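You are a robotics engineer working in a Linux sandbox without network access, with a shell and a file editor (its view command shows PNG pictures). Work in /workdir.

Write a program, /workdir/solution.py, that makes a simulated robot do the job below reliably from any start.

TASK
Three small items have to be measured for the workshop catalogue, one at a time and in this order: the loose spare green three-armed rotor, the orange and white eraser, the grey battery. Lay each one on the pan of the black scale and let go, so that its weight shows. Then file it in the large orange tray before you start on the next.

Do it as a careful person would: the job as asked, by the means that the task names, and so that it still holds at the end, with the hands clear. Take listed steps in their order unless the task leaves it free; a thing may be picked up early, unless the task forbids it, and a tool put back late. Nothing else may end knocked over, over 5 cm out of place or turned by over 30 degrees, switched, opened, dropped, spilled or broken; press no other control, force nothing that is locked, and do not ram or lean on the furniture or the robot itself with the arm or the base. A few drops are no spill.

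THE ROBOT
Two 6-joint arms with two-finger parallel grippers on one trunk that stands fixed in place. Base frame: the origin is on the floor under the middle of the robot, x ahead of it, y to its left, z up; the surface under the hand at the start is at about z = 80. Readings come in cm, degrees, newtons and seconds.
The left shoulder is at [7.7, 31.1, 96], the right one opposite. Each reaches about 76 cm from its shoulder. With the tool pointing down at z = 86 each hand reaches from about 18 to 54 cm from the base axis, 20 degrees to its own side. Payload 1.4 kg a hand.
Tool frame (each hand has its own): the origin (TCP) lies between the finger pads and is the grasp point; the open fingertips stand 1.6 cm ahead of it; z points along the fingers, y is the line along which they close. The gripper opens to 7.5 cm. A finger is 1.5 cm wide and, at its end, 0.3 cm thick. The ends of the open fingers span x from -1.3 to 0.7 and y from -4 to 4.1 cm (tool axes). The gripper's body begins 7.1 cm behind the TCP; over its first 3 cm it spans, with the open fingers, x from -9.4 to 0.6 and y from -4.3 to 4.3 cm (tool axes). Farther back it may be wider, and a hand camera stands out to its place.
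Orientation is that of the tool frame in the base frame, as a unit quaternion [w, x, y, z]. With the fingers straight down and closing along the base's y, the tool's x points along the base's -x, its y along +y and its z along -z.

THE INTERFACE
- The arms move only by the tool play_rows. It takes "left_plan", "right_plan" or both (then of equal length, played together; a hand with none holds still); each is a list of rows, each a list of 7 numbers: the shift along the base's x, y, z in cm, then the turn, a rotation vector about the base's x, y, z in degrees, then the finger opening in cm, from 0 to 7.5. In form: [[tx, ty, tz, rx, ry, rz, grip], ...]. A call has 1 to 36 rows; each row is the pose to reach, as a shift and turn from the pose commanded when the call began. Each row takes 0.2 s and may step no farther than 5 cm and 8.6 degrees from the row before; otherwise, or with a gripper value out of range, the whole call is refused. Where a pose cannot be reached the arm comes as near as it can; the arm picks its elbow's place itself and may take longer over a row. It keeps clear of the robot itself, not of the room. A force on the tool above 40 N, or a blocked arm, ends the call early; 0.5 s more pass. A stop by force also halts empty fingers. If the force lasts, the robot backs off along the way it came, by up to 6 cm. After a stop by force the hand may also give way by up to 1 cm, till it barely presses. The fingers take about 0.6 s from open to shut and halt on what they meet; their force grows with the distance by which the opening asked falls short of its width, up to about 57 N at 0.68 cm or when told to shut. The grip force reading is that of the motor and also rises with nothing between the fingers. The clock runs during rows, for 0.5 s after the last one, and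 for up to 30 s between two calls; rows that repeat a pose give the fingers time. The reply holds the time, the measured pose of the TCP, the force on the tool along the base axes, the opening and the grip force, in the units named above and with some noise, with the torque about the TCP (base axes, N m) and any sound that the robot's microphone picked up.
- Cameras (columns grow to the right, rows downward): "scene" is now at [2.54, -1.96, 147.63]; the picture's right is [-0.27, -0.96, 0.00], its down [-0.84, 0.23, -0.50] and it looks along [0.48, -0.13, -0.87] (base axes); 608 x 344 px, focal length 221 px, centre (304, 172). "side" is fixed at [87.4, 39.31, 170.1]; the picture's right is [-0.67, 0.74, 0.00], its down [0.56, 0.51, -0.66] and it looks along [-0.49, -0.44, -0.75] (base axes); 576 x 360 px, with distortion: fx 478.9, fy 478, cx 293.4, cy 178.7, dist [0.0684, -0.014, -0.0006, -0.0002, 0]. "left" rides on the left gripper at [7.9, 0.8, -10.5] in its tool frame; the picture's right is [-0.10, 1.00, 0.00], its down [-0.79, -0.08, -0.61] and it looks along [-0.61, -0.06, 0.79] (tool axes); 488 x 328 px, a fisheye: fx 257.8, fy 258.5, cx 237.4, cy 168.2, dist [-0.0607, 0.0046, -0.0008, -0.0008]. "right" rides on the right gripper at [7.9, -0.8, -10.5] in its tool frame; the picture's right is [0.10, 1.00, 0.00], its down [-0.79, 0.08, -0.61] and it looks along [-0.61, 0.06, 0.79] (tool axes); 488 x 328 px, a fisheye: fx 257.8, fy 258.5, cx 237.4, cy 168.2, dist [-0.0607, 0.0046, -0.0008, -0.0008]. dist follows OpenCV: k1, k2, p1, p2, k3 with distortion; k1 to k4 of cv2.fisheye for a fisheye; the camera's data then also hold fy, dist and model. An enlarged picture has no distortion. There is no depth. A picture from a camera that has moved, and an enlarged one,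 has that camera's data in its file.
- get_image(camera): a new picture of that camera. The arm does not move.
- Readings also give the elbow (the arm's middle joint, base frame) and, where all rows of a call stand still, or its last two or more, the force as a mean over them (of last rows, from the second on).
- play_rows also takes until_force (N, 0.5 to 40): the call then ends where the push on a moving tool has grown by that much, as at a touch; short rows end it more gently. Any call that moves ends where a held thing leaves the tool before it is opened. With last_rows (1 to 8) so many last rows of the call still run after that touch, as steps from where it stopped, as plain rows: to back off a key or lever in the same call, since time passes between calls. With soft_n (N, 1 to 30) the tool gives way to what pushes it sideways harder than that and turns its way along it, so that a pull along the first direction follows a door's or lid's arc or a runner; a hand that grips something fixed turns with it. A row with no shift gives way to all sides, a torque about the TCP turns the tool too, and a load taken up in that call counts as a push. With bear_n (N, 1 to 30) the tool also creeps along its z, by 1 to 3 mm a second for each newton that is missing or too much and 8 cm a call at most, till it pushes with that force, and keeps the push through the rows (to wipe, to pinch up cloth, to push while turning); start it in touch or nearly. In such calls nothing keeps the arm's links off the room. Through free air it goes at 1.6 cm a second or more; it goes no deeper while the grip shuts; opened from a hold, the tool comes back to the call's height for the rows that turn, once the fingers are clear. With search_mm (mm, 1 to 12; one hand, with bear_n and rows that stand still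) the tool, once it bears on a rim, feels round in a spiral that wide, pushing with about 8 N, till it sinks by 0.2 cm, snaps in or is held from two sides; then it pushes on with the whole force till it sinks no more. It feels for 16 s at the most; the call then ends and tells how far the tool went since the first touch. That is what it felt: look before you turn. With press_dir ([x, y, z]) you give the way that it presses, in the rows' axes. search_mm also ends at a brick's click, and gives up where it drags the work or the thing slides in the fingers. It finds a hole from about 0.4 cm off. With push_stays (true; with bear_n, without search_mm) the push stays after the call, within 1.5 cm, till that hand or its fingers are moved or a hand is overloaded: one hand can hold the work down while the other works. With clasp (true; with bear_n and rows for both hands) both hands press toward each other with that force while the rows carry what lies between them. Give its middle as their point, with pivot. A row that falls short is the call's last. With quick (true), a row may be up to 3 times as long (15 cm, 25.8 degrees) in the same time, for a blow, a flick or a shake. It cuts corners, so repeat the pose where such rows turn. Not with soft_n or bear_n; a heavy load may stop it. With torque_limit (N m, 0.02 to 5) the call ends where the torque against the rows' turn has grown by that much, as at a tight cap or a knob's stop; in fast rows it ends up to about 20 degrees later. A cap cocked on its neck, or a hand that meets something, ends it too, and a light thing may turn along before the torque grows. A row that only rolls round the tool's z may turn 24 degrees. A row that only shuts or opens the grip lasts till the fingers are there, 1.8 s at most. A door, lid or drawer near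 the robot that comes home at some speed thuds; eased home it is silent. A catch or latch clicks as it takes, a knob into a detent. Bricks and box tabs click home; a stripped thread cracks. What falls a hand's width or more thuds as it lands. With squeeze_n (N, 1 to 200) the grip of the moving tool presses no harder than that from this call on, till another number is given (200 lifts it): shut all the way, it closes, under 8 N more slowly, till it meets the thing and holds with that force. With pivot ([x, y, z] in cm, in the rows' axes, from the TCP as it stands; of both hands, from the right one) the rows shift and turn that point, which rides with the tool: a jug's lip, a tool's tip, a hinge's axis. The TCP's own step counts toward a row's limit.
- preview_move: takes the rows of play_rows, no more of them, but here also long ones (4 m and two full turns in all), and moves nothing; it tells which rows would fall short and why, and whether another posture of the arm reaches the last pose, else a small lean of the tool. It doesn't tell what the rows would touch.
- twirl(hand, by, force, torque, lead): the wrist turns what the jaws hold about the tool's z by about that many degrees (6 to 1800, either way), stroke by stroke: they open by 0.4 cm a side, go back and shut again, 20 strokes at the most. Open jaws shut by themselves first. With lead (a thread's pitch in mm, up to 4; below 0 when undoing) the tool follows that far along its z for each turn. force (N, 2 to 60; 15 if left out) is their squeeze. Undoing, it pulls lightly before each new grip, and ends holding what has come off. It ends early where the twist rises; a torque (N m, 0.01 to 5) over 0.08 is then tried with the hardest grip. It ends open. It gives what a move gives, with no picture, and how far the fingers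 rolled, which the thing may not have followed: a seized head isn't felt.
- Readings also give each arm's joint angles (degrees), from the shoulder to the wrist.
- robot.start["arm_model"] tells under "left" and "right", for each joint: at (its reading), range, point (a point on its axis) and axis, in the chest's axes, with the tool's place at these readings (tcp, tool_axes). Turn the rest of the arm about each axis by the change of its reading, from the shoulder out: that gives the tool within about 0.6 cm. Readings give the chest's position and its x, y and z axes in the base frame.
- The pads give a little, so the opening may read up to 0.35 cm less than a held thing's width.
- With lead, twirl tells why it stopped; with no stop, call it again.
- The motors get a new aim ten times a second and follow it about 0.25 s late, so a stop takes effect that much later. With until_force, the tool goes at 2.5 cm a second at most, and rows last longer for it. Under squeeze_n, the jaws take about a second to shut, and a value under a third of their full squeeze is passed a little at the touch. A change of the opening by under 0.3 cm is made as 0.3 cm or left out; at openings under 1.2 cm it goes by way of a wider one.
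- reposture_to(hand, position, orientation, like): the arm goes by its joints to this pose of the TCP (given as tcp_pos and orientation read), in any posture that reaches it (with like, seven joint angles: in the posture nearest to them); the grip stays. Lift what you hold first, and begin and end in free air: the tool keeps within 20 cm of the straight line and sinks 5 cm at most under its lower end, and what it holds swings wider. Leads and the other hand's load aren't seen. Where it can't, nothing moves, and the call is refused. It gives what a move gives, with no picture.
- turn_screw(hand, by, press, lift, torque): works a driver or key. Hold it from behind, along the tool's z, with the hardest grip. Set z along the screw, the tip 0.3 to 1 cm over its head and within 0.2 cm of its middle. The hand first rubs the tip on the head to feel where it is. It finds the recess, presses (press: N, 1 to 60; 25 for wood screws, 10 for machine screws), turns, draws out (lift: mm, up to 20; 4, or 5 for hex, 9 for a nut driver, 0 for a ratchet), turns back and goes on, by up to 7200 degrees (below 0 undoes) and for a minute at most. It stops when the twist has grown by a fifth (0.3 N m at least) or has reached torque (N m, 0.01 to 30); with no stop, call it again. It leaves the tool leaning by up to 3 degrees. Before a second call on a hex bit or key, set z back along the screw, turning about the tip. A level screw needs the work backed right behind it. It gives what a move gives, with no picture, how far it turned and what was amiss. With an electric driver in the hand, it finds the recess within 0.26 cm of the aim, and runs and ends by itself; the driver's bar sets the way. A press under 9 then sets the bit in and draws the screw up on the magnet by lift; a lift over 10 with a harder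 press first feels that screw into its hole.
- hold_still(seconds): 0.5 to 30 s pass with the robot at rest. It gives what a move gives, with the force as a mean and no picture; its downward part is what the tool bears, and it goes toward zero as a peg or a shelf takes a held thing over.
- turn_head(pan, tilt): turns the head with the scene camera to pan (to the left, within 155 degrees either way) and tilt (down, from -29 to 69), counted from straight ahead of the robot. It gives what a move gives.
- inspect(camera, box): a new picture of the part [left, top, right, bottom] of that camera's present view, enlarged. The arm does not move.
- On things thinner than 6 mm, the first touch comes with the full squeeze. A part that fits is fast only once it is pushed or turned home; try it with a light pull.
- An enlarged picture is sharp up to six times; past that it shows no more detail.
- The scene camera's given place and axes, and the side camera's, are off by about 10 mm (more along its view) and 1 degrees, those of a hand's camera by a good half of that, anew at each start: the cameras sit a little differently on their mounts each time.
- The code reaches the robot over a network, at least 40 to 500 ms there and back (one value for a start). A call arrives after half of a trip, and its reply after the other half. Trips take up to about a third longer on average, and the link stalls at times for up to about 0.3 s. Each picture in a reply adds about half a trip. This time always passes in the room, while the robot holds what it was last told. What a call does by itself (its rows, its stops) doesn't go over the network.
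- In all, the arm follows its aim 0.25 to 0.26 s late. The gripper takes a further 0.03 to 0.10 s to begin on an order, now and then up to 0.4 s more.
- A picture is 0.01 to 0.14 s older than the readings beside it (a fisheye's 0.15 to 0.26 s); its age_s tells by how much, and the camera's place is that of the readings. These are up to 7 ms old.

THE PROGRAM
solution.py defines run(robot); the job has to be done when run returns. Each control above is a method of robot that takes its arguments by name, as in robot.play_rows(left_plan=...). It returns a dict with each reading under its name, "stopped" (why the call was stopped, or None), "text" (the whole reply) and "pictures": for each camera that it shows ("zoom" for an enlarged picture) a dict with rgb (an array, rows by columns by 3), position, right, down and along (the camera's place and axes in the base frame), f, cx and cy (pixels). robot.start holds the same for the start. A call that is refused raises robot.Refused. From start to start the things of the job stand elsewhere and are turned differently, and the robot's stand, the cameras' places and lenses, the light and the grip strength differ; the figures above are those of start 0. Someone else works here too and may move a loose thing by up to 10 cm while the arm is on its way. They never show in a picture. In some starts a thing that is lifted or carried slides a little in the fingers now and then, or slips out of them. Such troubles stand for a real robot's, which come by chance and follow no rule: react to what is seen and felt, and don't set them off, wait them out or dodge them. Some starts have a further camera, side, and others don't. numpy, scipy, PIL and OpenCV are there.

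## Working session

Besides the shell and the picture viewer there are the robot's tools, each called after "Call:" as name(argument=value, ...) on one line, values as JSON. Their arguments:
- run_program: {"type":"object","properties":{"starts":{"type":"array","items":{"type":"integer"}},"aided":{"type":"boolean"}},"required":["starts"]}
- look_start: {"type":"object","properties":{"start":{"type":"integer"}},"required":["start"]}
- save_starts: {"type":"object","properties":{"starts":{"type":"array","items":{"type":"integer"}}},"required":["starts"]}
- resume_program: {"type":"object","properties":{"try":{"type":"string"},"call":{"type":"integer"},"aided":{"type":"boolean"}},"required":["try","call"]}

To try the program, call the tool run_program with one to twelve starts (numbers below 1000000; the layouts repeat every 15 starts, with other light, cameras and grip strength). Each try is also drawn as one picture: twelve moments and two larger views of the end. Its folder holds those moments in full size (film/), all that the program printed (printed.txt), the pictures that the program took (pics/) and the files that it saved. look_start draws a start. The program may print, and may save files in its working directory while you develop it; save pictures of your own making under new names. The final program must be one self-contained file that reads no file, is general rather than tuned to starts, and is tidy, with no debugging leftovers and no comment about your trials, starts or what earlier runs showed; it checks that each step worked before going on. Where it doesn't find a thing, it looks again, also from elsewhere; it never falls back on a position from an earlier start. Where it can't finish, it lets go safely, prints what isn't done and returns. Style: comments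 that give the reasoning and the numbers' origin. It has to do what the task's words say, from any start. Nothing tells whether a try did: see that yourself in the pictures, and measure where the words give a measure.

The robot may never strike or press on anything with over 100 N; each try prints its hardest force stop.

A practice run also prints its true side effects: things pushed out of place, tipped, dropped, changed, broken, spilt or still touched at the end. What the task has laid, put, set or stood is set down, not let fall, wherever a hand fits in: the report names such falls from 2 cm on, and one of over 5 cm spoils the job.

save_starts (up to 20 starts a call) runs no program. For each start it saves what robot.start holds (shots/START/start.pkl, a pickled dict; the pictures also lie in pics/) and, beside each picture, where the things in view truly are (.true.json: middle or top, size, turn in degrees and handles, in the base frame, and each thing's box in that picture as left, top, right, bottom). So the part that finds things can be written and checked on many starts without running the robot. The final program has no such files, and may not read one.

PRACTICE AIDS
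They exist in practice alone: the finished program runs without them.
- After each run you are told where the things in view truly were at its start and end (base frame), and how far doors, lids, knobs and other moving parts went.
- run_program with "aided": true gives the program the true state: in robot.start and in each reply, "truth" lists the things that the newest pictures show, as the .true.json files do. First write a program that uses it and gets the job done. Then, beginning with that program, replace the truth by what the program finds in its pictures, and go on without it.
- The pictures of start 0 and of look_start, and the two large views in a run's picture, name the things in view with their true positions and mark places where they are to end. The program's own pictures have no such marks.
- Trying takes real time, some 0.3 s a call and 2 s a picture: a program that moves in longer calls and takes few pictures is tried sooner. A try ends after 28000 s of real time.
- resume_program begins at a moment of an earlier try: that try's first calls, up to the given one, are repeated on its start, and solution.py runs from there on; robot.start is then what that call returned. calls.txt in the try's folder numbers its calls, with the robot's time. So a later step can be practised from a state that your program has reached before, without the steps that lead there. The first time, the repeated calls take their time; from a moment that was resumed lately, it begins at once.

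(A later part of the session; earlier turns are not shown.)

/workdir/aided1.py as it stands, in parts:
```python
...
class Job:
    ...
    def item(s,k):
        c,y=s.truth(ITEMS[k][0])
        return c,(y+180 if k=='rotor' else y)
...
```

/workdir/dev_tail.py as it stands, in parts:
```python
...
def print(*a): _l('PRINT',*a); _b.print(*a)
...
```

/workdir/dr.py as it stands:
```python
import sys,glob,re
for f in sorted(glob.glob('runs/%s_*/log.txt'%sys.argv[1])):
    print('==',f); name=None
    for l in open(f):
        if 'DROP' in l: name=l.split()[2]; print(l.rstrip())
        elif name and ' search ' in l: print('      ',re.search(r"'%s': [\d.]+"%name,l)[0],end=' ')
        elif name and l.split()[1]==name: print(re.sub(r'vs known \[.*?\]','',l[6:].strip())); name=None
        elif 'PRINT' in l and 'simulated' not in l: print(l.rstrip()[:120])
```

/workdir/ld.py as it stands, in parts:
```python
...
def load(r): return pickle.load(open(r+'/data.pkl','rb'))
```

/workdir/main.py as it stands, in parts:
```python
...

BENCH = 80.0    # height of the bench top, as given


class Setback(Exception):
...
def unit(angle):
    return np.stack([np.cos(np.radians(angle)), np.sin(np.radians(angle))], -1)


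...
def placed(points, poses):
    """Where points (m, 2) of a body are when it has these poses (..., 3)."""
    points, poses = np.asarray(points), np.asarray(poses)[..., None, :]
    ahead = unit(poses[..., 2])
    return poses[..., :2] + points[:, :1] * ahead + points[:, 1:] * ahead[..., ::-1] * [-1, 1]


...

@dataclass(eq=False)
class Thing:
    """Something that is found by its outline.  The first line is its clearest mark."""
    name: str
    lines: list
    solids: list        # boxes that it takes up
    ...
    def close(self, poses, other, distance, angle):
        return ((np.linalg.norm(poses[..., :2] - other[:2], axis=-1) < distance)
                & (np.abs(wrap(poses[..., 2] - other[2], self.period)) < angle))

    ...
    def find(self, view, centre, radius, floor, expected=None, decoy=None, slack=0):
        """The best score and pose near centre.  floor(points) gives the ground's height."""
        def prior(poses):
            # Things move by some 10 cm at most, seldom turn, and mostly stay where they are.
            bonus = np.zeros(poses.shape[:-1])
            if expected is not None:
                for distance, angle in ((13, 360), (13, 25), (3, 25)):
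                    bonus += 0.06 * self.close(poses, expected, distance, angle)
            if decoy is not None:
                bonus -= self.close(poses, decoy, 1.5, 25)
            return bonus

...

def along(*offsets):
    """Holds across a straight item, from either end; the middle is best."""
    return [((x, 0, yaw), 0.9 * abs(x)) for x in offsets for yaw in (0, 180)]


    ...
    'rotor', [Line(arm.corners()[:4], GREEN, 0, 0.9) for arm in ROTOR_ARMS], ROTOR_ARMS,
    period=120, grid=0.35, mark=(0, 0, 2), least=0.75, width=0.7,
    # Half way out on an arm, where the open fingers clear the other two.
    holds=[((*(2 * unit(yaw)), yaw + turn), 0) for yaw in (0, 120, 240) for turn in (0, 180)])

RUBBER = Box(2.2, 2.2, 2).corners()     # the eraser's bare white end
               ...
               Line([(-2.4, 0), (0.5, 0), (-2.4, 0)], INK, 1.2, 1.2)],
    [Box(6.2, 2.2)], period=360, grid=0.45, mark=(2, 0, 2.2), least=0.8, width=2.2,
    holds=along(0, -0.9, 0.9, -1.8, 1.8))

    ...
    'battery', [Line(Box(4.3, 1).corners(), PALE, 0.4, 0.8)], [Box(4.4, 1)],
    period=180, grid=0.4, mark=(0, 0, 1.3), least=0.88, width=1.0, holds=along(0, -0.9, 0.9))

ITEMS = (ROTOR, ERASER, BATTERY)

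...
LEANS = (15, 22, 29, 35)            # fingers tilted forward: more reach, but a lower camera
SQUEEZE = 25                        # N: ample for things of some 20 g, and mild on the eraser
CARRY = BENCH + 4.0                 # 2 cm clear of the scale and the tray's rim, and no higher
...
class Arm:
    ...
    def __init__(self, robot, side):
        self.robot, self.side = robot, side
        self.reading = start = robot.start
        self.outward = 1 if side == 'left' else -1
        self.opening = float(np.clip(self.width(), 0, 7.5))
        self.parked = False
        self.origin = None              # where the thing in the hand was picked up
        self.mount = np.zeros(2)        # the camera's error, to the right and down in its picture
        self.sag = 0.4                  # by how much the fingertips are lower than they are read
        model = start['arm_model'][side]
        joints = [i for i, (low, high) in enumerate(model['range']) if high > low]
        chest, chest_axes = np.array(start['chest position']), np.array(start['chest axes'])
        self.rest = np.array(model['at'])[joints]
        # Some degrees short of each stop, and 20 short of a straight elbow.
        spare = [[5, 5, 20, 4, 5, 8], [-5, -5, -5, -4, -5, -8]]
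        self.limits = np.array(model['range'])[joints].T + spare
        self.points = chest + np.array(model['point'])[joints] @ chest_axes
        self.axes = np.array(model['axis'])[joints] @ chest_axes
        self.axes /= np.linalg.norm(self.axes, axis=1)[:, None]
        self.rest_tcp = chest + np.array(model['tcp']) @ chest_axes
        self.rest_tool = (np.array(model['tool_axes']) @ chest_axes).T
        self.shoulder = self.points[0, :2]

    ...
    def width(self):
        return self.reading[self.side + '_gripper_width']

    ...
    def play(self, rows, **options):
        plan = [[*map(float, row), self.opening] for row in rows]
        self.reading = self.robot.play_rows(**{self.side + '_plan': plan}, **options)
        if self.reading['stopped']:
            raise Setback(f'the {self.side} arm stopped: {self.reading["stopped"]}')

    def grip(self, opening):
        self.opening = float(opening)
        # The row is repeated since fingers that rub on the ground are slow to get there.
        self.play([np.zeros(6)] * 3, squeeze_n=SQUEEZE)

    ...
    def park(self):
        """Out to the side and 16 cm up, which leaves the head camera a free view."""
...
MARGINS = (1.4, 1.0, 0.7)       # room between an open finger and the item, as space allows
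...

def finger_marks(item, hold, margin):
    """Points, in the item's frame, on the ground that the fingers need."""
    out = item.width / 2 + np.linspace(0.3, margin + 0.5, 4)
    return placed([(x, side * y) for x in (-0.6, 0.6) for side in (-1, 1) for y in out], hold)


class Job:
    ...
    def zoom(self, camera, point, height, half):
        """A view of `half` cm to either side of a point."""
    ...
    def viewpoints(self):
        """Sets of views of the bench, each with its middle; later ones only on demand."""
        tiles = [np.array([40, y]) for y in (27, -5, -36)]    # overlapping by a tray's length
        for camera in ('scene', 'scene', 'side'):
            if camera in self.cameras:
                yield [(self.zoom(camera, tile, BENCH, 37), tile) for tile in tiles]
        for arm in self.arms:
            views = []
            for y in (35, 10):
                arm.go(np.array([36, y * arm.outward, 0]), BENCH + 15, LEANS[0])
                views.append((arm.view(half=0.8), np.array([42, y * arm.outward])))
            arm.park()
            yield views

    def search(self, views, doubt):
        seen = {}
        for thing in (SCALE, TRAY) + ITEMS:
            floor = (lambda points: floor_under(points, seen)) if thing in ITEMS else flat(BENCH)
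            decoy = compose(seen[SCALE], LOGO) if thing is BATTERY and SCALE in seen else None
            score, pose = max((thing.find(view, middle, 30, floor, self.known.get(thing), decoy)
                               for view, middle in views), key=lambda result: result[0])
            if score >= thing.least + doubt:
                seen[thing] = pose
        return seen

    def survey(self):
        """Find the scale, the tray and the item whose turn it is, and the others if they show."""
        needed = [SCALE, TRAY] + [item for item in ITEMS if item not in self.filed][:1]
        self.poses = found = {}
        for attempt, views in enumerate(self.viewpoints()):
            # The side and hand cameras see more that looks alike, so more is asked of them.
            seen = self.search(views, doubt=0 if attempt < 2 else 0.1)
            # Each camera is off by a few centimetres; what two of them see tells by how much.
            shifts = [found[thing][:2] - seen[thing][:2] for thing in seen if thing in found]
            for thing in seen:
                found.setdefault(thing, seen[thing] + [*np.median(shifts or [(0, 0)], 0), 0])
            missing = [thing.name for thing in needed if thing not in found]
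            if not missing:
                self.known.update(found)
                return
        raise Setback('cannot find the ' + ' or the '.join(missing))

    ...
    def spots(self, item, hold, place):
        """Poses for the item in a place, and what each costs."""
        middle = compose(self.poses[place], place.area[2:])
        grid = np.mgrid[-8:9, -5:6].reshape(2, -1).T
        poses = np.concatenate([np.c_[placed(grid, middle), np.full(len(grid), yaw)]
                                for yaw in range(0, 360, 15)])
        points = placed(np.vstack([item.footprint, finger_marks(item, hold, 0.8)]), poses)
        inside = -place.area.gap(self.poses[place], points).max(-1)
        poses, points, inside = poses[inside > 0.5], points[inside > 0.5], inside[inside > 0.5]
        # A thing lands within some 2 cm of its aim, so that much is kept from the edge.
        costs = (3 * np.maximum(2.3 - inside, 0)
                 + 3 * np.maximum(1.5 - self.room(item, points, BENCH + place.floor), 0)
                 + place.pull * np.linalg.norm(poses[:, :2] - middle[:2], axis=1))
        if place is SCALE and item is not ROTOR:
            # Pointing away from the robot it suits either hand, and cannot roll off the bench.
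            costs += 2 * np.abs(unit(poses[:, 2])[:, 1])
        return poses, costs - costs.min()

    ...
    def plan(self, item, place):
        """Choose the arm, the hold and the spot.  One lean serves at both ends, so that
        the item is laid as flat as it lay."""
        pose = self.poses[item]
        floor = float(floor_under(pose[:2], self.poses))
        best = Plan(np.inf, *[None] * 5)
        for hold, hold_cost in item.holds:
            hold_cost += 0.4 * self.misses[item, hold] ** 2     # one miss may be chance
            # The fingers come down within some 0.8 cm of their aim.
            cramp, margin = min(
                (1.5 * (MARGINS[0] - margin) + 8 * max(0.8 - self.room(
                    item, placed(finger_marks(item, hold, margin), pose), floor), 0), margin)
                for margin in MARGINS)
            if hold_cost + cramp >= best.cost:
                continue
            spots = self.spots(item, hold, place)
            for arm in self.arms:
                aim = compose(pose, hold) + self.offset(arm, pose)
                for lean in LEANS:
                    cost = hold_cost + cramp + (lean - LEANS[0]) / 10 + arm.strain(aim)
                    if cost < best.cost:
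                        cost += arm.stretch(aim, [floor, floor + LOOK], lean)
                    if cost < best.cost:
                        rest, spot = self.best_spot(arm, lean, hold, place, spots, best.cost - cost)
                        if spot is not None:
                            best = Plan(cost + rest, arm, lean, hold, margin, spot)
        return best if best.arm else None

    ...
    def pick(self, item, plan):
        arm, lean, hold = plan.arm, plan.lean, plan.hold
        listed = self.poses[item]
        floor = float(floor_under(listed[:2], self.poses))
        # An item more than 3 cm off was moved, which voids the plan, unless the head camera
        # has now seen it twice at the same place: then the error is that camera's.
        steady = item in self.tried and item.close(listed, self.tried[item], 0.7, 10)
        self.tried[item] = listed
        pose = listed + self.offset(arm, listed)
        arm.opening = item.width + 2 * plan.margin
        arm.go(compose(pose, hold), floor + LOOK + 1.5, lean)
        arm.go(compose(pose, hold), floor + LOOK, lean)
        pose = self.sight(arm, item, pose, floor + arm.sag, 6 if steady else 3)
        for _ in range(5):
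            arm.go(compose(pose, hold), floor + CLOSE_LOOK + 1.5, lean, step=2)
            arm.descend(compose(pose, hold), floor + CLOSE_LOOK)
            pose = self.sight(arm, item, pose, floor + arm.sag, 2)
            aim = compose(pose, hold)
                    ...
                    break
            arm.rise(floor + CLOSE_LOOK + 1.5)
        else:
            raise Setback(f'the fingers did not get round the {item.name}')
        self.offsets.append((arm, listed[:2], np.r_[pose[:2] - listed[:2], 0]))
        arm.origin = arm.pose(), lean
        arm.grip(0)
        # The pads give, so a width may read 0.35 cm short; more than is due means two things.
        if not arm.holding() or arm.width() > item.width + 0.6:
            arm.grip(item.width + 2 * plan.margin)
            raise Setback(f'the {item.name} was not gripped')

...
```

```bash
cd /workdir && python3 - <<'EOF'
s=open('main.py').read()
def rep(a,b,n=1):
    global s
    assert s.count(a)==n,(a,s.count(a)); s=s.replace(a,b)
rep('''@dataclass(eq=False)
class Item(Thing):
    width: float        # between the fingers
    holds: list         # poses of the hand on it, each with what it costs to choose it
''','''# A pose of the hand on an item, the width between the fingers, and the cost of choosing it.
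Hold = namedtuple('Hold', 'x y yaw width cost')


@dataclass(eq=False)
class Item(Thing):
    holds: list
''')
rep('''def along(*offsets):
    """Holds across a straight item, from either end; the middle is best."""
    return [((x, 0, yaw), 0.9 * abs(x)) for x in offsets for yaw in (0, 180)]
''','''def straight_holds(length, width, offsets):
    """Across a straight item, best in its middle; by its ends if it lies along a wall."""
    return ([Hold(x, 0, yaw, width, 0.9 * abs(x)) for x in offsets for yaw in (0, 180)]
            + [Hold(0, 0, yaw, length, 3) for yaw in (90, 270)])
''')
rep('''    period=120, grid=0.35, mark=(0, 0, 2), least=0.75, width=0.7,
''','''    period=120, grid=0.35, mark=(0, 0, 2), least=0.75,
''')
rep('''    holds=[((*(2 * unit(yaw)), yaw + turn), 0) for yaw in (0, 120, 240) for turn in (0, 180)])
''','''    holds=[Hold(*(2 * unit(yaw)), yaw + turn, 0.7, 0)
           for yaw in (0, 120, 240) for turn in (0, 180)])
''')
rep('''least=0.8, width=2.2,
    holds=along(0, -0.9, 0.9, -1.8, 1.8))''','''least=0.8,
    holds=straight_holds(6.2, 2.2, (0, -0.9, 0.9, -1.8, 1.8)))''')
rep('''    period=180, grid=0.4, mark=(0, 0, 1.3), least=0.88, width=1.0, holds=along(0, -0.9, 0.9))
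''','''    period=180, grid=0.4, mark=(0, 0, 1.3), least=0.88,
    holds=straight_holds(4.4, 1, (0, -0.9, 0.9)))
''')
rep('''SQUEEZE = 25 ''','''WIDEST = 7.5                        # the gripper's opening, as given
SQUEEZE = 25 ''')
rep('''float(np.clip(self.width(), 0, 7.5))''','''self.width()''')
rep('''        plan = [[*map(float, row), self.opening] for row in rows]
''','''        plan = [[*map(float, row), float(np.clip(self.opening, 0, WIDEST))] for row in rows]
''')
rep('''        self.opening = float(opening)
''','''        self.opening = opening
''')
rep('''def finger_marks(item, hold, margin):''','''def finger_marks(hold, margin):''')
rep('''    out = item.width / 2 + np''','''    out = hold.width / 2 + np''')
rep('''finger_marks(item, hold, 0.8)''','''finger_marks(hold, 0.8)''')
rep('''        for hold, hold_cost in item.holds:
            hold_cost += 0.4 * self.misses[item, hold] ** 2     # one miss may be chance
''','''        for hold in item.holds:
            hold_cost = hold.cost + 0.4 * self.misses[item, hold] ** 2      # one miss may be chance
''')
rep('''                    item, placed(finger_marks(item, hold, margin), pose), floor), 0), margin)
                for margin in MARGINS)
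''','''                    item, placed(finger_marks(hold, margin), pose), floor), 0), margin)
                for margin in np.minimum(MARGINS, (WIDEST - hold.width) / 2))
''')
rep('item.width + 2 * plan.margin','hold.width + 2 * plan.margin',2)
rep('item.width + 0.6','hold.width + 0.6')

rep('''        """Sets of views of the bench, each with its middle; later ones only on demand."""
        tiles = [np.array([40, y]) for y in (27, -5, -36)]    # overlapping by a tray's length
        for camera in ('scene', 'scene', 'side'):
            if camera in self.cameras:
                yield [(self.zoom(camera, tile, BENCH, 37), tile) for tile in tiles]
        for arm in self.arms:
''','''        """Sets of views of the bench, each view with its middle; later sets only on demand.
        With each set comes the doubt: by how much a score must exceed the thing's least."""
        def tiles(camera):
            middles = [np.array([40, y]) for y in (27, -5, -36)]    # overlapping by a tray's length
            return [(self.zoom(camera, middle, BENCH, 37), middle) for middle in middles]

        yield tiles('scene'), 0
        # The side and hand cameras see more that looks alike, so more is asked of them.
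        if 'side' in self.cameras:
            yield tiles('side'), 0.1
        for arm in self.arms:
''')
rep('''            arm.park()
            yield views
''','''            arm.park()
            yield views, 0.1
        # A thing that has fallen may lie on its side or lean, and then fits less well.
        yield tiles('scene'), -0.15
''')
rep('''            score, pose = max((thing.find(view, middle, 30, floor, self.known.get(thing), decoy)
                               for view, middle in views), key=lambda result: result[0])
            if score >= thing.least + doubt:
                seen[thing] = pose
''','''            known = self.known.get(thing)
            score, pose = max((thing.find(view, middle, 30, floor, known, decoy)
                               for view, middle in views), key=lambda result: result[0])
            # A poor fit counts only near where the thing was last.
            if score >= thing.least + doubt and (
                    score >= thing.least or known is not None and thing.close(pose, known, 13, 360)):
                seen[thing] = pose
''')
rep('''        for attempt, views in enumerate(self.viewpoints()):
            # The side and hand cameras see more that looks alike, so more is asked of them.
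            seen = self.search(views, doubt=0 if attempt < 2 else 0.1)
''','''        for views, doubt in self.viewpoints():
            seen = self.search(views, doubt)
''')
open('main.py','w').write(s)
EOF
awk 'length>100{print FILENAME": "FNR": "$0}' main.py; python3 -c "import main"; grep -n "\.width\b\|self.opening\|arm.opening" main.py
```

```text
main.py: 644:                     score >= thing.least or known is not None and thing.close(pose, known, 13, 360)):
352:        self.opening = self.width()
443:        return self.opening == 0 and self.width() > 0.3     # half the thinnest item
476:        plan = [[*map(float, row), float(np.clip(self.opening, 0, WIDEST))] for row in rows]
482:        self.opening = opening
555:        self.grip(self.width() + 1.6)
584:    out = hold.width / 2 + np.linspace(0.3, margin + 0.5, 4)
762:                for margin in np.minimum(MARGINS, (WIDEST - hold.width) / 2))
801:        arm.opening = hold.width + 2 * plan.margin
829:        if not arm.holding() or arm.width() > hold.width + 0.6:
830:            arm.grip(hold.width + 2 * plan.margin)
```

```bash
cd /workdir && python3 - <<'EOF'
s=open('main.py').read()
def rep(a,b,n=1):
    global s
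    assert s.count(a)==n,(a,s.count(a)); s=s.replace(a,b)
rep('''            # A poor fit counts only near where the thing was last.
            if score >= thing.least + doubt and (
                    score >= thing.least or known is not None and thing.close(pose, known, 13, 360)):
                seen[thing] = pose
''','''            if score < thing.least + doubt:
                continue
            # A poor fit counts only near where the thing was last seen or left.
            if score >= thing.least or known is not None and thing.close(pose, known, ASTRAY, 360):
                seen[thing] = pose
''')
rep('''BENCH = 80.0    # height of the bench top, as given
''','''BENCH = 80.0    # height of the bench top, as given
ASTRAY = 13     # someone may move a thing by 10 cm, and a camera may be 3 cm off
''')
rep('''            # Things move by some 10 cm at most, seldom turn, and mostly stay where they are.
''','''            # Things do not stray far, seldom turn, and mostly stay where they are.
''')
rep('((13, 360), (13, 25), (3, 25))','((ASTRAY, 360), (ASTRAY, 25), (3, 25))')
open('main.py','w').write(s)
EOF
awk 'length>100{print FILENAME": "FNR": "$0}' main.py; cat main.py dev_tail.py edge_tail.py > solution.py; python3 -c "import solution"; diff main_v2.py main.py | grep -c '^[<>]'
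```

```text
90
```

Call:
run_program(starts=[1000,1003,1009,1013], aided=true)

```text
start 1000: the program ran to its end; ended at 187 s after 130 calls; force stops 24, the hardest at 40 N; side effects: scale is still touched; picture: runs/016_start1000/film.png
truly, at the start (base frame, cm): spare printed rotor without magnets middle [49.7, 27.2, 80.5], turned -68.0 degrees; bench scale pan top [42.3, 4.7, 81.8], turned -90.0 degrees; orange block tray top [48.5, -30.2, 80.2], turned -102.0 degrees; eraser middle [34.3, 20.0, 80.6], turned -102.0 degrees; grey battery middle [35.2, 36.5, 80.5], turned -96.0 degrees; bench scale tare button middle [31.9, -0.8, 81.9], slid to -0.0 (shut 0.0, open 0.2); bench scale middle [40.5, 4.7, 80.9], turned -90.0 degrees; orange battery middle [57.7, 32.0, 80.7], turned -86.0 degrees; yellow battery tray middle [59.5, 29.7, 80.5], turned -84.0 degrees; orange battery middle [60.8, 32.0, 80.7], turned -98.0 degrees; pencil middle [52.8, 49.5, 80.4], turned -85.0 degrees; green ball middle [58.8, 17.7, 81.1], turned -90.0 degrees; blue ball middle [59.3, 15.2, 81.1], turned -90.0 degrees; orange block tray middle [48.5, -30.2, 80.8], turned -102.0 degrees; wooden ball dish middle [60.5, 16.7, 81.1], turned -90.0 degrees; silver ball middle [61.4, 18.1, 81.1], turned -90.0 degrees
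truly, at the end (base frame, cm): spare printed rotor without magnets middle [40.5, 4.3, 82.3], turned 95.0 degrees; bench scale pan top [42.3, 4.7, 81.8], turned -90.0 degrees; orange block tray top [48.5, -30.2, 80.2], turned -102.0 degrees; eraser middle [34.3, 20.0, 80.6], turned -102.0 degrees; grey battery middle [35.2, 36.5, 80.5], turned -96.0 degrees; bench scale middle [40.5, 4.7, 80.9], turned -90.0 degrees; bench scale tare button middle [31.9, -0.8, 81.9], slid to -0.0 (shut 0.0, open 0.2); blue ball middle [59.3, 15.2, 81.1], turned -90.0 degrees; green ball middle [58.8, 17.7, 81.1], turned -90.0 degrees; wooden ball dish middle [60.5, 16.7, 81.1], turned -90.0 degrees; red ball middle [61.9, 15.4, 81.1], turned -90.0 degrees; silver ball middle [61.4, 18.1, 81.1], turned -90.0 degrees; yellow release key middle [63.6, -6.1, 83.8], slid to -0.0 (shut 0.0, open 0.5); start tile middle [65.0, -7.0, 82.5], turned -90.0 degrees; thin spacer middle [65.0, -7.0, 81.4], turned -90.0 degrees; riser block middle [65.0, -7.0, 80.6], turned -150.0 degrees
truly, parts that move: bench scale tare button slides from 0 (shut) to 2 (open) mm: -0 at the start, -0 to -0 on the way, -0 at the end; yellow release key slides from 0 (shut) to 5 (open) mm: -0 at the start, -0 to -0 on the way, -0 at the end; red release key slides from 0 (shut) to 5 (open) mm: -0 at the start, -0 to -0 on the way, -0 at the end; test key slides from 0 (shut) to 3 (open) mm: -0 at the start, -0 to -0 on the way, -0 at the end
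force on the tool passed its limit at 40 N (the readings are from after the stop); the commanded pose is now the measured one.
Looking again: the right arm stopped: stopped in row 2 (right hand): the force on the tool passed its limit at 40 N (the readings are from after the stop); the commanded pose is now the measured one.
Looking again: the right arm stopped: stopped in row 2 (right hand): the force on the tool passed its limit at 40 N (the readings are from after the stop); the commanded pose is now the measured one.
Looking again: the right arm stopped: stopped in row 3 (right hand): the force on the tool passed its limit at 40 N (the readings are from after the stop); the commanded pose is now the measured one.
Looking again: the right arm stopped: stopped in row 3 (right hand): the force on the tool passed its limit at 40 N (the readings are from after the stop); the commanded pose is now the measured one.
Looking again: the right arm stopped: stopped in row 3 (right hand): the force on the tool passed its limit at 40 N (the readings are from after the stop); the commanded pose is now the measured one.
Looking again: the right arm stopped: stopped in row 3 (right hand): the force on the tool passed its limit at 40 N (the readings are from after the stop); the commanded pose is now the measured one.
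Looking again: the right arm stopped: stopped in row 4 (right hand): the force on the tool passed its limit at 40 N (the readings are from after the stop); the commanded pose is now the measured one.
Looking again: the right arm stopped: stopped in row 3 (right hand): the force on the tool passed its limit at 40 N (the readings are from after the stop); the commanded pose is now the measured one.
While withdrawing: the right arm stopped: stopped in row 2 (right hand): the force on the tool passed its limit at 40 N (the readings are from after the stop); the commanded pose is now the measured one.
While withdrawing: the right arm stopped: stopped in row 4 (right hand): the force on the tool passed its limit at 40 N (the readings are from after the stop); the commanded pose is now the measured one.
While withdrawing: the right arm stopped: stopped in row 4 (right hand): the force on the tool passed its limit at 40 N (the readings are from after the stop); the commanded pose is now the measured one.
Not done: the rotor is weighed, but not seen in the tray.
Not done: the eraser is neither weighed nor filed.
Not done: the battery is neither weighed nor filed.

start 1003: the program ran to its end; ended at 1750 s after 799 calls; force stops 0; side effects: finish block1 tipped; finish block2 tipped; finish block3 tipped; finish block4 tipped; finish block5 tipped; finish block6 tipped; picture: runs/016_start1003/film.png
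truly, at the start (base frame, cm): spare printed rotor without magnets middle [47.2, 20.2, 80.5], turned 97.0 degrees; bench scale pan top [39.5, 0.0, 81.8], turned -90.0 degrees; orange block tray top [44.5, -27.9, 80.2], turned 92.0 degrees; eraser middle [34.6, 14.8, 80.6], turned -123.0 degrees; grey battery middle [33.2, 25.7, 80.5], turned -54.0 degrees; bench scale tare button middle [29.1, -5.5, 81.9], slid to -0.0 (shut 0.0, open 0.2); bench scale middle [37.7, 0.0, 80.9], turned -90.0 degrees; orange block tray middle [44.5, -27.9, 80.8], turned 92.0 degrees; pencil middle [52.8, 49.5, 80.4], turned -85.0 degrees; blue ball middle [56.5, 10.5, 81.1], turned -90.0 degrees; yellow release key middle [63.6, -6.1, 83.8], slid to -0.0 (shut 0.0, open 0.5); green ball middle [56.0, 13.0, 81.1], turned -90.0 degrees; wooden ball dish middle [57.7, 12.0, 81.1], turned -90.0 degrees; red ball middle [59.1, 10.7, 81.1], turned -90.0 degrees; start tile middle [65.0, -7.0, 82.5], turned -90.0 degrees; silver ball middle [58.6, 13.4, 81.1], turned -90.0 degrees
truly, at the end (base frame, cm): spare printed rotor without magnets middle [47.1, -75.8, 80.8], turned -16.0 degrees; bench scale pan top [39.5, 0.0, 81.8], turned -90.0 degrees; orange block tray top [48.7, -73.3, 80.4], turned 76.0 degrees; eraser middle [51.0, -68.2, 81.0], turned 133.0 degrees; grey battery middle [46.7, -61.9, 80.5], turned 166.0 degrees; pencil middle [52.8, 49.5, 80.4], turned -85.0 degrees; orange block tray middle [48.7, -73.3, 81.0], turned 76.0 degrees; orange battery middle [54.8, 27.3, 80.7], turned -86.0 degrees; start tile middle [64.6, -63.0, 82.0], turned -90.0 degrees; riser block middle [64.6, -63.0, 80.6], turned -150.0 degrees; orange battery middle [58.0, 27.3, 80.7], turned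 -98.0 degrees; riser block middle [67.6, -52.5, 82.5], turned 118.0 degrees; yellow battery tray middle [56.7, 25.0, 80.5], turned -84.0 degrees
truly, parts that move: bench scale tare button slides from 0 (shut) to 2 (open) mm: -0 at the start, -0 to -0 on the way, -0 at the end; yellow release key slides from 0 (shut) to 5 (open) mm: -0 at the start, -0 to -0 on the way, -0 at the end; red release key slides from 0 (shut) to 5 (open) mm: -0 at the start, -0 to -0 on the way, -0 at the end; test key slides from 0 (shut) to 3 (open) mm: -0 at the start, -0 to -0 on the way, -0 at the end; green lever turns from 0 (shut) to 360 (open) degrees: -0 at the start, -0 to -0 on the way, -0 at the end; lift switch slides from 0 (shut) to 5 (open) mm: 0 at the start, 0 to 0 on the way, 0 at the end
Looking again: simulated drop.
Looking again: simulated drop.
Looking again: simulated drop.
Looking again: simulated drop.
Looking again: simulated drop.
Looking again: simulated drop.
Looking again: the rotor is gone from under the hand.
Looking again: the rotor is gone from under the hand.
Looking again: the rotor is gone from under the hand.
Looking again: the rotor is gone from under the hand.
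Looking again: the rotor is gone from under the hand.
Looking again: the rotor is gone from under the hand.
Looking again: the rotor is gone from under the hand.
Looking again: the rotor is gone from under the hand.
Looking again: the rotor is gone from under the hand.
Looking again: the rotor is gone from under the hand.
Looking again: the rotor is gone from under the hand.
Not done: the rotor is weighed, but not seen in the tray.
Not done: the battery is weighed, but not seen in the tray.

start 1009: the program ran to its end; ended at 1544 s after 810 calls; force stops 0; side effects: eraser tipped; eraser was dropped, not set down; eraser was let fall 5 cm into its place; picture: runs/016_start1009/film.png
truly, at the start (base frame, cm): spare printed rotor without magnets middle [44.4, 24.1, 80.5], turned 6.0 degrees; bench scale pan top [42.3, 4.0, 81.8], turned -90.0 degrees; orange block tray top [46.5, -27.4, 80.2], turned 32.0 degrees; eraser middle [33.5, 28.0, 80.6], turned -102.0 degrees; grey battery middle [30.9, 36.3, 80.5], turned 34.0 degrees; bench scale tare button middle [31.9, -1.5, 81.9], slid to -0.0 (shut 0.0, open 0.2); bench scale middle [40.5, 4.0, 80.9], turned -90.0 degrees; orange battery middle [57.7, 31.3, 80.7], turned -86.0 degrees; green ball middle [58.8, 17.0, 81.1], turned -90.0 degrees; yellow battery tray middle [59.5, 29.0, 80.5], turned -84.0 degrees; blue ball middle [59.3, 14.5, 81.1], turned -90.0 degrees; orange block tray middle [46.5, -27.4, 80.8], turned 32.0 degrees; orange battery middle [60.8, 31.3, 80.7], turned -98.0 degrees; wooden ball dish middle [60.5, 16.0, 81.1], turned -90.0 degrees; red ball middle [61.9, 14.7, 81.1], turned -90.0 degrees; pencil middle [52.8, 49.5, 80.4], turned -85.0 degrees
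truly, at the end (base frame, cm): spare printed rotor without magnets middle [49.7, -22.8, 80.7], turned -89.0 degrees; bench scale pan top [42.3, 4.0, 81.8], turned -90.0 degrees; orange block tray top [46.5, -27.4, 80.2], turned 32.0 degrees; eraser middle [49.4, -30.8, 80.8], turned 33.0 degrees; grey battery middle [41.5, 4.2, 82.3], turned -1.0 degrees; pencil middle [52.8, 49.5, 80.4], turned -85.0 degrees; orange block tray middle [46.5, -27.4, 80.8], turned 32.0 degrees; catch tile middle [65.0, -49.0, 88.6], turned -90.0 degrees; riser block middle [65.0, -49.0, 87.6], turned -30.0 degrees; riser block middle [65.0, -49.0, 86.6], turned -90.0 degrees; riser block middle [65.0, -49.0, 85.6], turned -90.0 degrees; orange battery middle [57.7, 31.3, 80.7], turned -86.0 degrees; riser block middle [65.0, -49.0, 84.6], turned -90.0 degrees; riser block middle [65.0, -49.0, 83.6], turned -30.0 degrees; riser block middle [65.0, -49.0, 82.6], turned -30.0 degrees; riser block middle [65.0, -49.0, 81.6], turned 90.0 degrees
truly, parts that move: bench scale tare button slides from 0 (shut) to 2 (open) mm: -0 at the start, -0 to -0 on the way, -0 at the end; yellow release key slides from 0 (shut) to 5 (open) mm: -0 at the start, -0 to -0 on the way, -0 at the end; red release key slides from 0 (shut) to 5 (open) mm: -0 at the start, -0 to -0 on the way, -0 at the end; test key slides from 0 (shut) to 3 (open) mm: -0 at the start, -0 to -0 on the way, -0 at the end; green lever turns from 0 (shut) to 360 (open) degrees: -0 at the start, -0 to -0 on the way, -0 at the end
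Looking again: simulated drop.
Looking again: simulated drop.
Looking again: the eraser is gone from under the hand.
Looking again: the eraser is gone from under the hand.
Looking again: the fingers did not get round the eraser.
Looking again: the eraser is gone from under the hand.
Looking again: the eraser is gone from under the hand.
Looking again: the fingers did not get round the eraser.
Looking again: the eraser is gone from under the hand.
Looking again: the eraser is gone from under the hand.
Looking again: the eraser is gone from under the hand.
Looking again: the eraser is gone from under the hand.
Looking again: the fingers did not get round the eraser.
Looking again: the eraser is gone from under the hand.
Looking again: the eraser is gone from under the hand.
Looking again: the eraser is gone from under the hand.
Looking again: the fingers did not get round the eraser.
Looking again: the eraser is gone from under the hand.
Looking again: simulated drop.
Looking again: simulated drop.
Not done: the battery is neither weighed nor filed.

start 1013: the program ran to its end; ended at 920 s after 525 calls; force stops 0; side effects: eraser tipped; picture: runs/016_start1013/film.png
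truly, at the start (base frame, cm): spare printed rotor without magnets middle [37.4, 30.7, 80.5], turned -42.0 degrees; bench scale pan top [39.8, 0.0, 81.8], turned -90.0 degrees; orange block tray top [44.7, -33.5, 80.2], turned -137.0 degrees; eraser middle [39.1, 11.9, 80.6], turned 160.0 degrees; grey battery middle [48.9, 19.3, 80.5], turned -105.0 degrees; bench scale tare button middle [29.4, -5.5, 81.9], slid to -0.0 (shut 0.0, open 0.2); bench scale middle [38.0, 0.0, 80.9], turned -90.0 degrees; pencil middle [52.8, 49.5, 80.4], turned -85.0 degrees; orange block tray middle [44.7, -33.5, 80.8], turned -137.0 degrees; blue ball middle [56.8, 10.5, 81.1], turned -90.0 degrees; green ball middle [56.3, 13.0, 81.1], turned -90.0 degrees; yellow release key middle [63.6, -6.1, 83.8], slid to -0.0 (shut 0.0, open 0.5); wooden ball dish middle [58.0, 12.0, 81.1], turned -90.0 degrees; red ball middle [59.4, 10.7, 81.1], turned -90.0 degrees; silver ball middle [58.9, 13.4, 81.1], turned -90.0 degrees; start tile middle [65.0, -7.0, 82.5], turned -90.0 degrees
truly, at the end (base frame, cm): spare printed rotor without magnets middle [42.4, -35.8, 80.7], turned -136.0 degrees; bench scale pan top [39.8, 0.0, 81.8], turned -90.0 degrees; orange block tray top [44.7, -33.5, 80.2], turned -137.0 degrees; eraser middle [48.4, -28.1, 80.8], turned 141.0 degrees; grey battery middle [39.0, 41.0, 80.5], turned 6.0 degrees; orange block tray middle [44.7, -33.5, 80.8], turned -137.0 degrees; pencil middle [52.8, 49.5, 80.4], turned -85.0 degrees; catch tile middle [65.0, -49.0, 88.6], turned -90.0 degrees; riser block middle [65.0, -49.0, 87.6], turned -30.0 degrees; riser block middle [65.0, -49.0, 86.6], turned -90.0 degrees; riser block middle [65.0, -49.0, 85.6],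 turned -90.0 degrees; red release key middle [63.2, -62.1, 83.3], slid to -0.0 (shut 0.0, open 0.5); riser block middle [65.0, -49.0, 84.6], turned -90.0 degrees; orange battery middle [55.1, 27.3, 80.7], turned -86.0 degrees; riser block middle [65.0, -49.0, 83.6], turned -30.0 degrees; riser block middle [65.0, -49.0, 82.6], turned -30.0 degrees
truly, parts that move: bench scale tare button slides from 0 (shut) to 2 (open) mm: -0 at the start, -0 to -0 on the way, -0 at the end; yellow release key slides from 0 (shut) to 5 (open) mm: -0 at the start, -0 to -0 on the way, -0 at the end; red release key slides from 0 (shut) to 5 (open) mm: -0 at the start, -0 to -0 on the way, -0 at the end; test key slides from 0 (shut) to 3 (open) mm: -0 at the start, -0 to -0 on the way, -0 at the end; green lever turns from 0 (shut) to 360 (open) degrees: -0 at the start, -0 to -0 on the way, -0 at the end; tester bay contact spring slides from 0 (shut) to 2 (open) mm: -0 at the start, -0 to -0 on the way, -0 at the end
Looking again: simulated drop.
Looking again: the eraser is gone from under the hand.
Looking again: simulated drop.
Looking again: the eraser is not where it was expected.
Looking again: the eraser is gone from under the hand.
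Looking again: the eraser is gone from under the hand.
Looking again: the eraser is gone from under the hand.
Looking again: the eraser is gone from under the hand.
Looking again: the eraser is gone from under the hand.
Looking again: the eraser is gone from under the hand.
Looking again: the eraser is gone from under the hand.
Looking again: the eraser is gone from under the hand.
Looking again: the eraser is gone from under the hand.
Looking again: the eraser is gone from under the hand.
Looking again: the eraser is gone from under the hand.
Looking again: the eraser is gone from under the hand.
Looking again: the eraser is gone from under the hand.
Looking again: the eraser is gone from under the hand.
Looking again: simulated drop.
Looking again: simulated drop.
Looking again: simulated drop.
Not done: the battery is neither weighed nor filed.
```

```bash
cd /workdir && python3 dr.py 016 | cut -c1-200 | uniq | head -90; grep -h "PLAN" runs/016_*/log.txt | grep -E ", (6.2|4.4), "
```

```text
== runs/016_start1000/log.txt
  64.0 DROP rotor scale [3.67, 8.96]
       'rotor': 1.12 rotor [46.65, 15.52, 74.67]  true [44.8, 16.0, 81.0, 10.0, 19.0]
 136.9 PRINT Looking again: the rotor is not where it was expected.
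 157.9 PRINT Looking again: the right arm stopped: stopped in row 2 (right hand): the force on the tool passed its limit
 159.2 PRINT Looking again: the right arm stopped: stopped in row 2 (right hand): the force on the tool passed its limit
 160.7 PRINT Looking again: the right arm stopped: stopped in row 4 (right hand): the force on the tool passed its limit
 161.8 PRINT Looking again: the right arm stopped: stopped in row 4 (right hand): the force on the tool passed its limit
 162.8 PRINT Looking again: the right arm stopped: stopped in row 3 (right hand): the force on the tool passed its limit
 163.9 PRINT Looking again: the right arm stopped: stopped in row 3 (right hand): the force on the tool passed its limit
 164.9 PRINT Looking again: the right arm stopped: stopped in row 3 (right hand): the force on the tool passed its limit
 166.3 PRINT Looking again: the right arm stopped: stopped in row 3 (right hand): the force on the tool passed its limit
 167.4 PRINT Looking again: the right arm stopped: stopped in row 3 (right hand): the force on the tool passed its limit
 168.7 PRINT Looking again: the right arm stopped: stopped in row 3 (right hand): the force on the tool passed its limit
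 170.4 PRINT Looking again: the right arm stopped: stopped in row 5 (right hand): the force on the tool passed its limit
 171.6 PRINT Looking again: the right arm stopped: stopped in row 4 (right hand): the force on the tool passed its limit
 172.9 PRINT Looking again: the right arm stopped: stopped in row 3 (right hand): the force on the tool passed its limit
 174.0 PRINT Looking again: the right arm stopped: stopped in row 2 (right hand): the force on the tool passed its limit
 175.4 PRINT Looking again: the right arm stopped: stopped in row 2 (right hand): the force on the tool passed its limit
 176.4 PRINT Looking again: the right arm stopped: stopped in row 3 (right hand): the force on the tool passed its limit
 177.6 PRINT Looking again: the right arm stopped: stopped in row 3 (right hand): the force on the tool passed its limit
 178.6 PRINT Looking again: the right arm stopped: stopped in row 3 (right hand): the force on the tool passed its limit
 179.6 PRINT Looking again: the right arm stopped: stopped in row 3 (right hand): the force on the tool passed its limit
 180.9 PRINT Looking again: the right arm stopped: stopped in row 4 (right hand): the force on the tool passed its limit
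 182.2 PRINT Looking again: the right arm stopped: stopped in row 3 (right hand): the force on the tool passed its limit
 184.3 PRINT While withdrawing: the right arm stopped: stopped in row 2 (right hand): the force on the tool passed its l
 185.5 PRINT While withdrawing: the right arm stopped: stopped in row 4 (right hand): the force on the tool passed its l
 186.7 PRINT While withdrawing: the right arm stopped: stopped in row 4 (right hand): the force on the tool passed its l
 186.7 PRINT Not done: the rotor is weighed, but not seen in the tray.
 186.7 PRINT Not done: the eraser is neither weighed nor filed.
 186.7 PRINT Not done: the battery is neither weighed nor filed.
== runs/016_start1003/log.txt
  81.5 DROP rotor scale [5.5, 8.55]
       'rotor': 1.07 rotor [44.0, 10.38, 108.71]  true [43.0, 10.7, 81.4, 47.0, 19.0]
 328.0 DROP eraser scale [0.0, 8.43]
       'eraser': 1.09 eraser [38.46, 7.63, 164.23]  true [38.0, 8.2, 82.4, 165.0, 0.0]
 463.3 DROP eraser scale [3.67, -8.68]
       'eraser': 0.86 eraser [39.99, -13.73, 197.86]  true [40.2, -13.6, 80.6, -162.0, 180.0]
 521.2 DROP eraser tray [9.68, 0.0]
       'eraser': 0.87 eraser [44.81, -22.37, 146.69]  true [45.3, -22.2, 80.8, 148.0, 0.0]
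 581.4 DROP battery scale [-1.83, 8.73]
       'battery': 1.18 battery [34.51, 9.86, 148.76]  true [33.9, 10.4, 80.5, 149.0, 82.0]
 716.8 DROP battery scale [1.83, -8.68]
       'battery': 1.11 battery [39.08, -17.46, 1.22]  true [39.4, -17.5, 80.5, -178.0, 23.0]
1019.5 PRINT Looking again: the rotor is gone from under the hand.
1092.8 PRINT Looking again: the rotor is gone from under the hand.
1163.2 PRINT Looking again: the rotor is gone from under the hand.
1237.8 PRINT Looking again: the rotor is gone from under the hand.
1311.8 PRINT Looking again: the rotor is gone from under the hand.
1384.5 PRINT Looking again: the rotor is gone from under the hand.
1459.2 PRINT Looking again: the rotor is gone from under the hand.
1530.6 PRINT Looking again: the rotor is gone from under the hand.
1601.7 PRINT Looking again: the rotor is gone from under the hand.
1674.0 PRINT Looking again: the rotor is gone from under the hand.
1743.8 PRINT Looking again: the rotor is gone from under the hand.
1749.7 PRINT Not done: the rotor is weighed, but not seen in the tray.
1749.7 PRINT Not done: the battery is weighed, but not seen in the tray.
== runs/016_start1009/log.txt
  77.1 DROP rotor scale [3.67, 8.95]
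       'rotor': 1.18 rotor [45.6, 11.02, 7.22]  true [44.1, 12.6, 82.3, -52.0, 0.0]
 311.4 DROP eraser scale [-3.67, 8.9]
       'eraser': 0.71        'eraser': 0.77        'eraser': 0.97 eraser [38.31, 14.11, 186.9]  true [36.9, 14.0, 81.1, -179.0, 90.0]
 459.1 PRINT Looking again: the eraser is gone from under the hand.
 524.4 PRINT Looking again: the eraser is gone from under the hand.
 594.6 PRINT Looking again: the fingers did not get round the eraser.
 640.5 PRINT Looking again: the eraser is gone from under the hand.
 689.0 PRINT Looking again: the eraser is gone from under the hand.
 763.5 PRINT Looking again: the fingers did not get round the eraser.
 827.1 PRINT Looking again: the eraser is gone from under the hand.
 883.8 PRINT Looking again: the eraser is gone from under the hand.
 929.9 PRINT Looking again: the eraser is gone from under the hand.
 975.1 PRINT Looking again: the eraser is gone from under the hand.
1059.5 PRINT Looking again: the fingers did not get round the eraser.
1103.7 PRINT Looking again: the eraser is gone from under the hand.
1154.7 PRINT Looking again: the eraser is gone from under the hand.
1203.2 PRINT Looking again: the eraser is gone from under the hand.
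1268.4 PRINT Looking again: the fingers did not get round the eraser.
1327.1 PRINT Looking again: the eraser is gone from under the hand.
1421.9 DROP eraser tray [0.0, 6.53]
       'eraser': 0.88 eraser [49.39, -31.05, 31.07]  true [49.4, -30.8, 80.8, 33.0, 180.0]
1475.9 DROP battery scale [-1.83, 8.44]
       'battery': 1.12 battery [42.69, 22.5, 167.18]  true [41.5, 23.6, 80.5, -11.0, 158.0]
1543.7 PRINT Not done: the battery is neither weighed nor filed.
== runs/016_start1013/log.txt
  65.3 DROP rotor scale [0.0, 8.66]
       'rotor': 1.18 rotor [38.14, 7.48, 12.04]  true [38.0, 8.6, 82.3, -49.0, 0.0]
 198.8 PRINT Looking again: the eraser is gone from under the hand.
 248.2 DROP eraser scale [5.5, 8.42]
       'eraser': 1.06 eraser [43.93, 8.05, 171.05]  true [43.3, 8.3, 82.4, 171.0, 0.0]
 285.4 PRINT Looking again: the eraser is not where it was expected.
 343.6 PLAN 0.6s eraser scale cost 9.75 left lean 15 hold [0.0, 0.0, 90.0, 6.2, 3.0] margin 0.65 spot [42.94, 3.27, 180.0] local [1.8, -0.0, -178.62]
1363.5 PLAN 0.9s eraser tray cost 6.71 right lean 22 hold [0.0, 0.0, 270.0, 6.2, 3.0] margin 0.65 spot [41.42, -30.64, 120.0] local [-6.0, 0.0, 89.94]
 251.7 PLAN 0.8s eraser scale cost 19.57 left lean 15 hold [0.0, 0.0, 90.0, 6.2, 3.0] margin 0.65 spot [39.53, -0.63, 180.0] local [1.8, 0.0, -179.47]
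 293.2 PLAN 0.7s eraser scale cost 5.83 left lean 15 hold [0.0, 0.0, 90.0, 6.2, 3.0] margin 0.65 spot [39.48, -0.57, 180.0] local [1.8, -0.0, 179.81]
 759.6 PLAN 1.0s eraser tray cost 5.21 right lean 15 hold [0.0, 0.0, 270.0, 6.2, 3.0] margin 0.65 spot [49.05, -30.16, 135.0] local [6.0, -0.0, 90.46]
```

```bash
cd /workdir && cp main_v2.py solution.py; sed -n '/137\.\|13[0-9]\.[0-9] /,/159.2/p' runs/016_start1000/log.txt | cut -c1-190 | head -30; python3 - <<'EOF'
import pickle,numpy as np
T=pickle.load(open('runs/016_start1000/trace.pkl','rb'))
for k,x in T:
    if 141<x['time']<163:
        s='left' if 'left_plan' in k else 'right'
        print(round(x['time'],1),s[0],len(k[s+'_plan']),np.round(k[s+'_plan'][-1],1).tolist(),x[s+'_tcp_pos'],'F',x[s+'_wrist_force'],'w',x[s+'_gripper_width'],x[s+'_joint angles'],(x.get('stopped') or '')[:18])
EOF
```

```text
 136.9    find rotor right #20 1.12 [39.9, 8.31, 33.69] d [0.72, 3.46, -1.02]
 136.9 PRINT Looking again: the rotor is not where it was expected.
 141.9 search 7.2s call 101 {'scale': 1.16, 'tray': 1.18, 'rotor': 1.12, 'eraser': 1.16, 'battery': 1.18}
 141.9        rotor [41.21, 4.45, 34.24] vs known [-0.71, -3.44, 0.56] true [40.5, 4.3, 82.3, 95.0, 0.0]
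 141.9        eraser [35.01, 19.08, 259.52] vs known [0.01, 0.03, 0.23] true [34.3, 20.0, 80.6, -102.0, 0.0]
 141.9        battery [35.83, 35.61, 85.18] vs known [-0.02, 0.01, -1.0] true [35.2, 36.5, 80.5, -96.0, 0.0]
 141.9 PLAN 0.4s rotor tray cost 1.1 right lean 15 hold [2.0, 0.0, 0.0, 0.7, 0.0] margin 1.4 spot [46.7, -34.31, 345.0] local [-4.0, 2.0, -93.0]
 155.1    find rotor right #24 1.12 [40.64, 7.97, 32.48] d [1.45, 3.09, -1.76]
 157.9 PRINT Looking again: the right arm stopped: stopped in row 2 (right hand): the force on the tool passed its limit at 40 N (the readings are from after the stop); the commanded pose is
 159.2 PRINT Looking again: the right arm stopped: stopped in row 2 (right hand): the force on the tool passed its limit at 40 N (the readings are from after the stop); the commanded pose is
141.9 r 21 [-14.0, -54.3, 6.7, 0.5, 0.4, -114.6, 3.5] [25.27, -51.6, 96.62] F [-1.8, 2.4, -1.4] w 3.5 [-48.8, 0.6, 0.0, 106.3, 60.6, 81.9, -28.9] 
154.2 r 19 [15.1, 57.3, -4.8, -0.8, -0.3, 53.2, 3.5] [40.78, 5.21, 91.86] F [-8.4, -9.4, -4.1] w 3.5 [45.4, 50.5, 0.0, 45.5, 68.8, 93.2, 11.8] 
155.1 r 2 [-0.4, 0.5, -1.5, -0.3, 0.4, 1.1, 3.5] [40.37, 5.72, 90.75] F [2.0, 1.6, 2.1] w 3.5 [46.2, 51.1, 0.0, 46.9, 67.3, 93.2, 11.3] 
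156.9 r 4 [1.5, 3.0, -2.7, 0.1, 0.1, -1.9, 3.5] [42.4, 9.57, 88.71] F [-4.0, -4.7, -0.1] w 3.5 [47.3, 68.6, 0.0, 18.3, 75.9, 93.2, 13.7] 
157.9 r 2 [-0.5, -0.9, -1.5, 0.0, 0.0, 0.0, 3.5] [42.52, 9.56, 87.56] F [-2.8, -2.6, -2.8] w 3.5 [47.1, 67.2, 0.0, 23.6, 72.2, 93.2, 13.7] stopped in row 2 (
159.2 r 2 [0.0, 0.0, 0.9, 0.0, 0.0, 0.0, 3.5] [41.68, 8.69, 85.1] F [1.1, 2.3, -4.1] w 3.5 [47.2, 69.0, 0.0, 25.5, 72.9, 93.2, 13.7] stopped in row 2 (
160.7 r 4 [0.0, 0.0, 3.4, 0.0, 0.0, 0.0, 3.5] [41.29, 8.3, 84.88] F [-3.4, -2.9, -6.4] w 3.5 [47.2, 68.6, 0.0, 26.8, 73.2, 93.1, 13.7] stopped in row 4 (
161.8 r 4 [0.0, 0.0, 3.7, 0.0, 0.0, 0.0, 3.5] [41.54, 8.58, 86.01] F [-0.1, 0.2, -3.3] w 3.5 [47.2, 68.1, 0.0, 25.3, 73.9, 93.1, 13.7] stopped in row 4 (
162.8 r 3 [0.0, 0.0, 2.5, 0.0, 0.0, 0.0, 3.5] [41.65, 8.65, 85.47] F [3.2, 2.7, -0.8] w 3.5 [47.2, 68.4, 0.0, 25.9, 72.9, 93.1, 13.7] stopped in row 3 (
```

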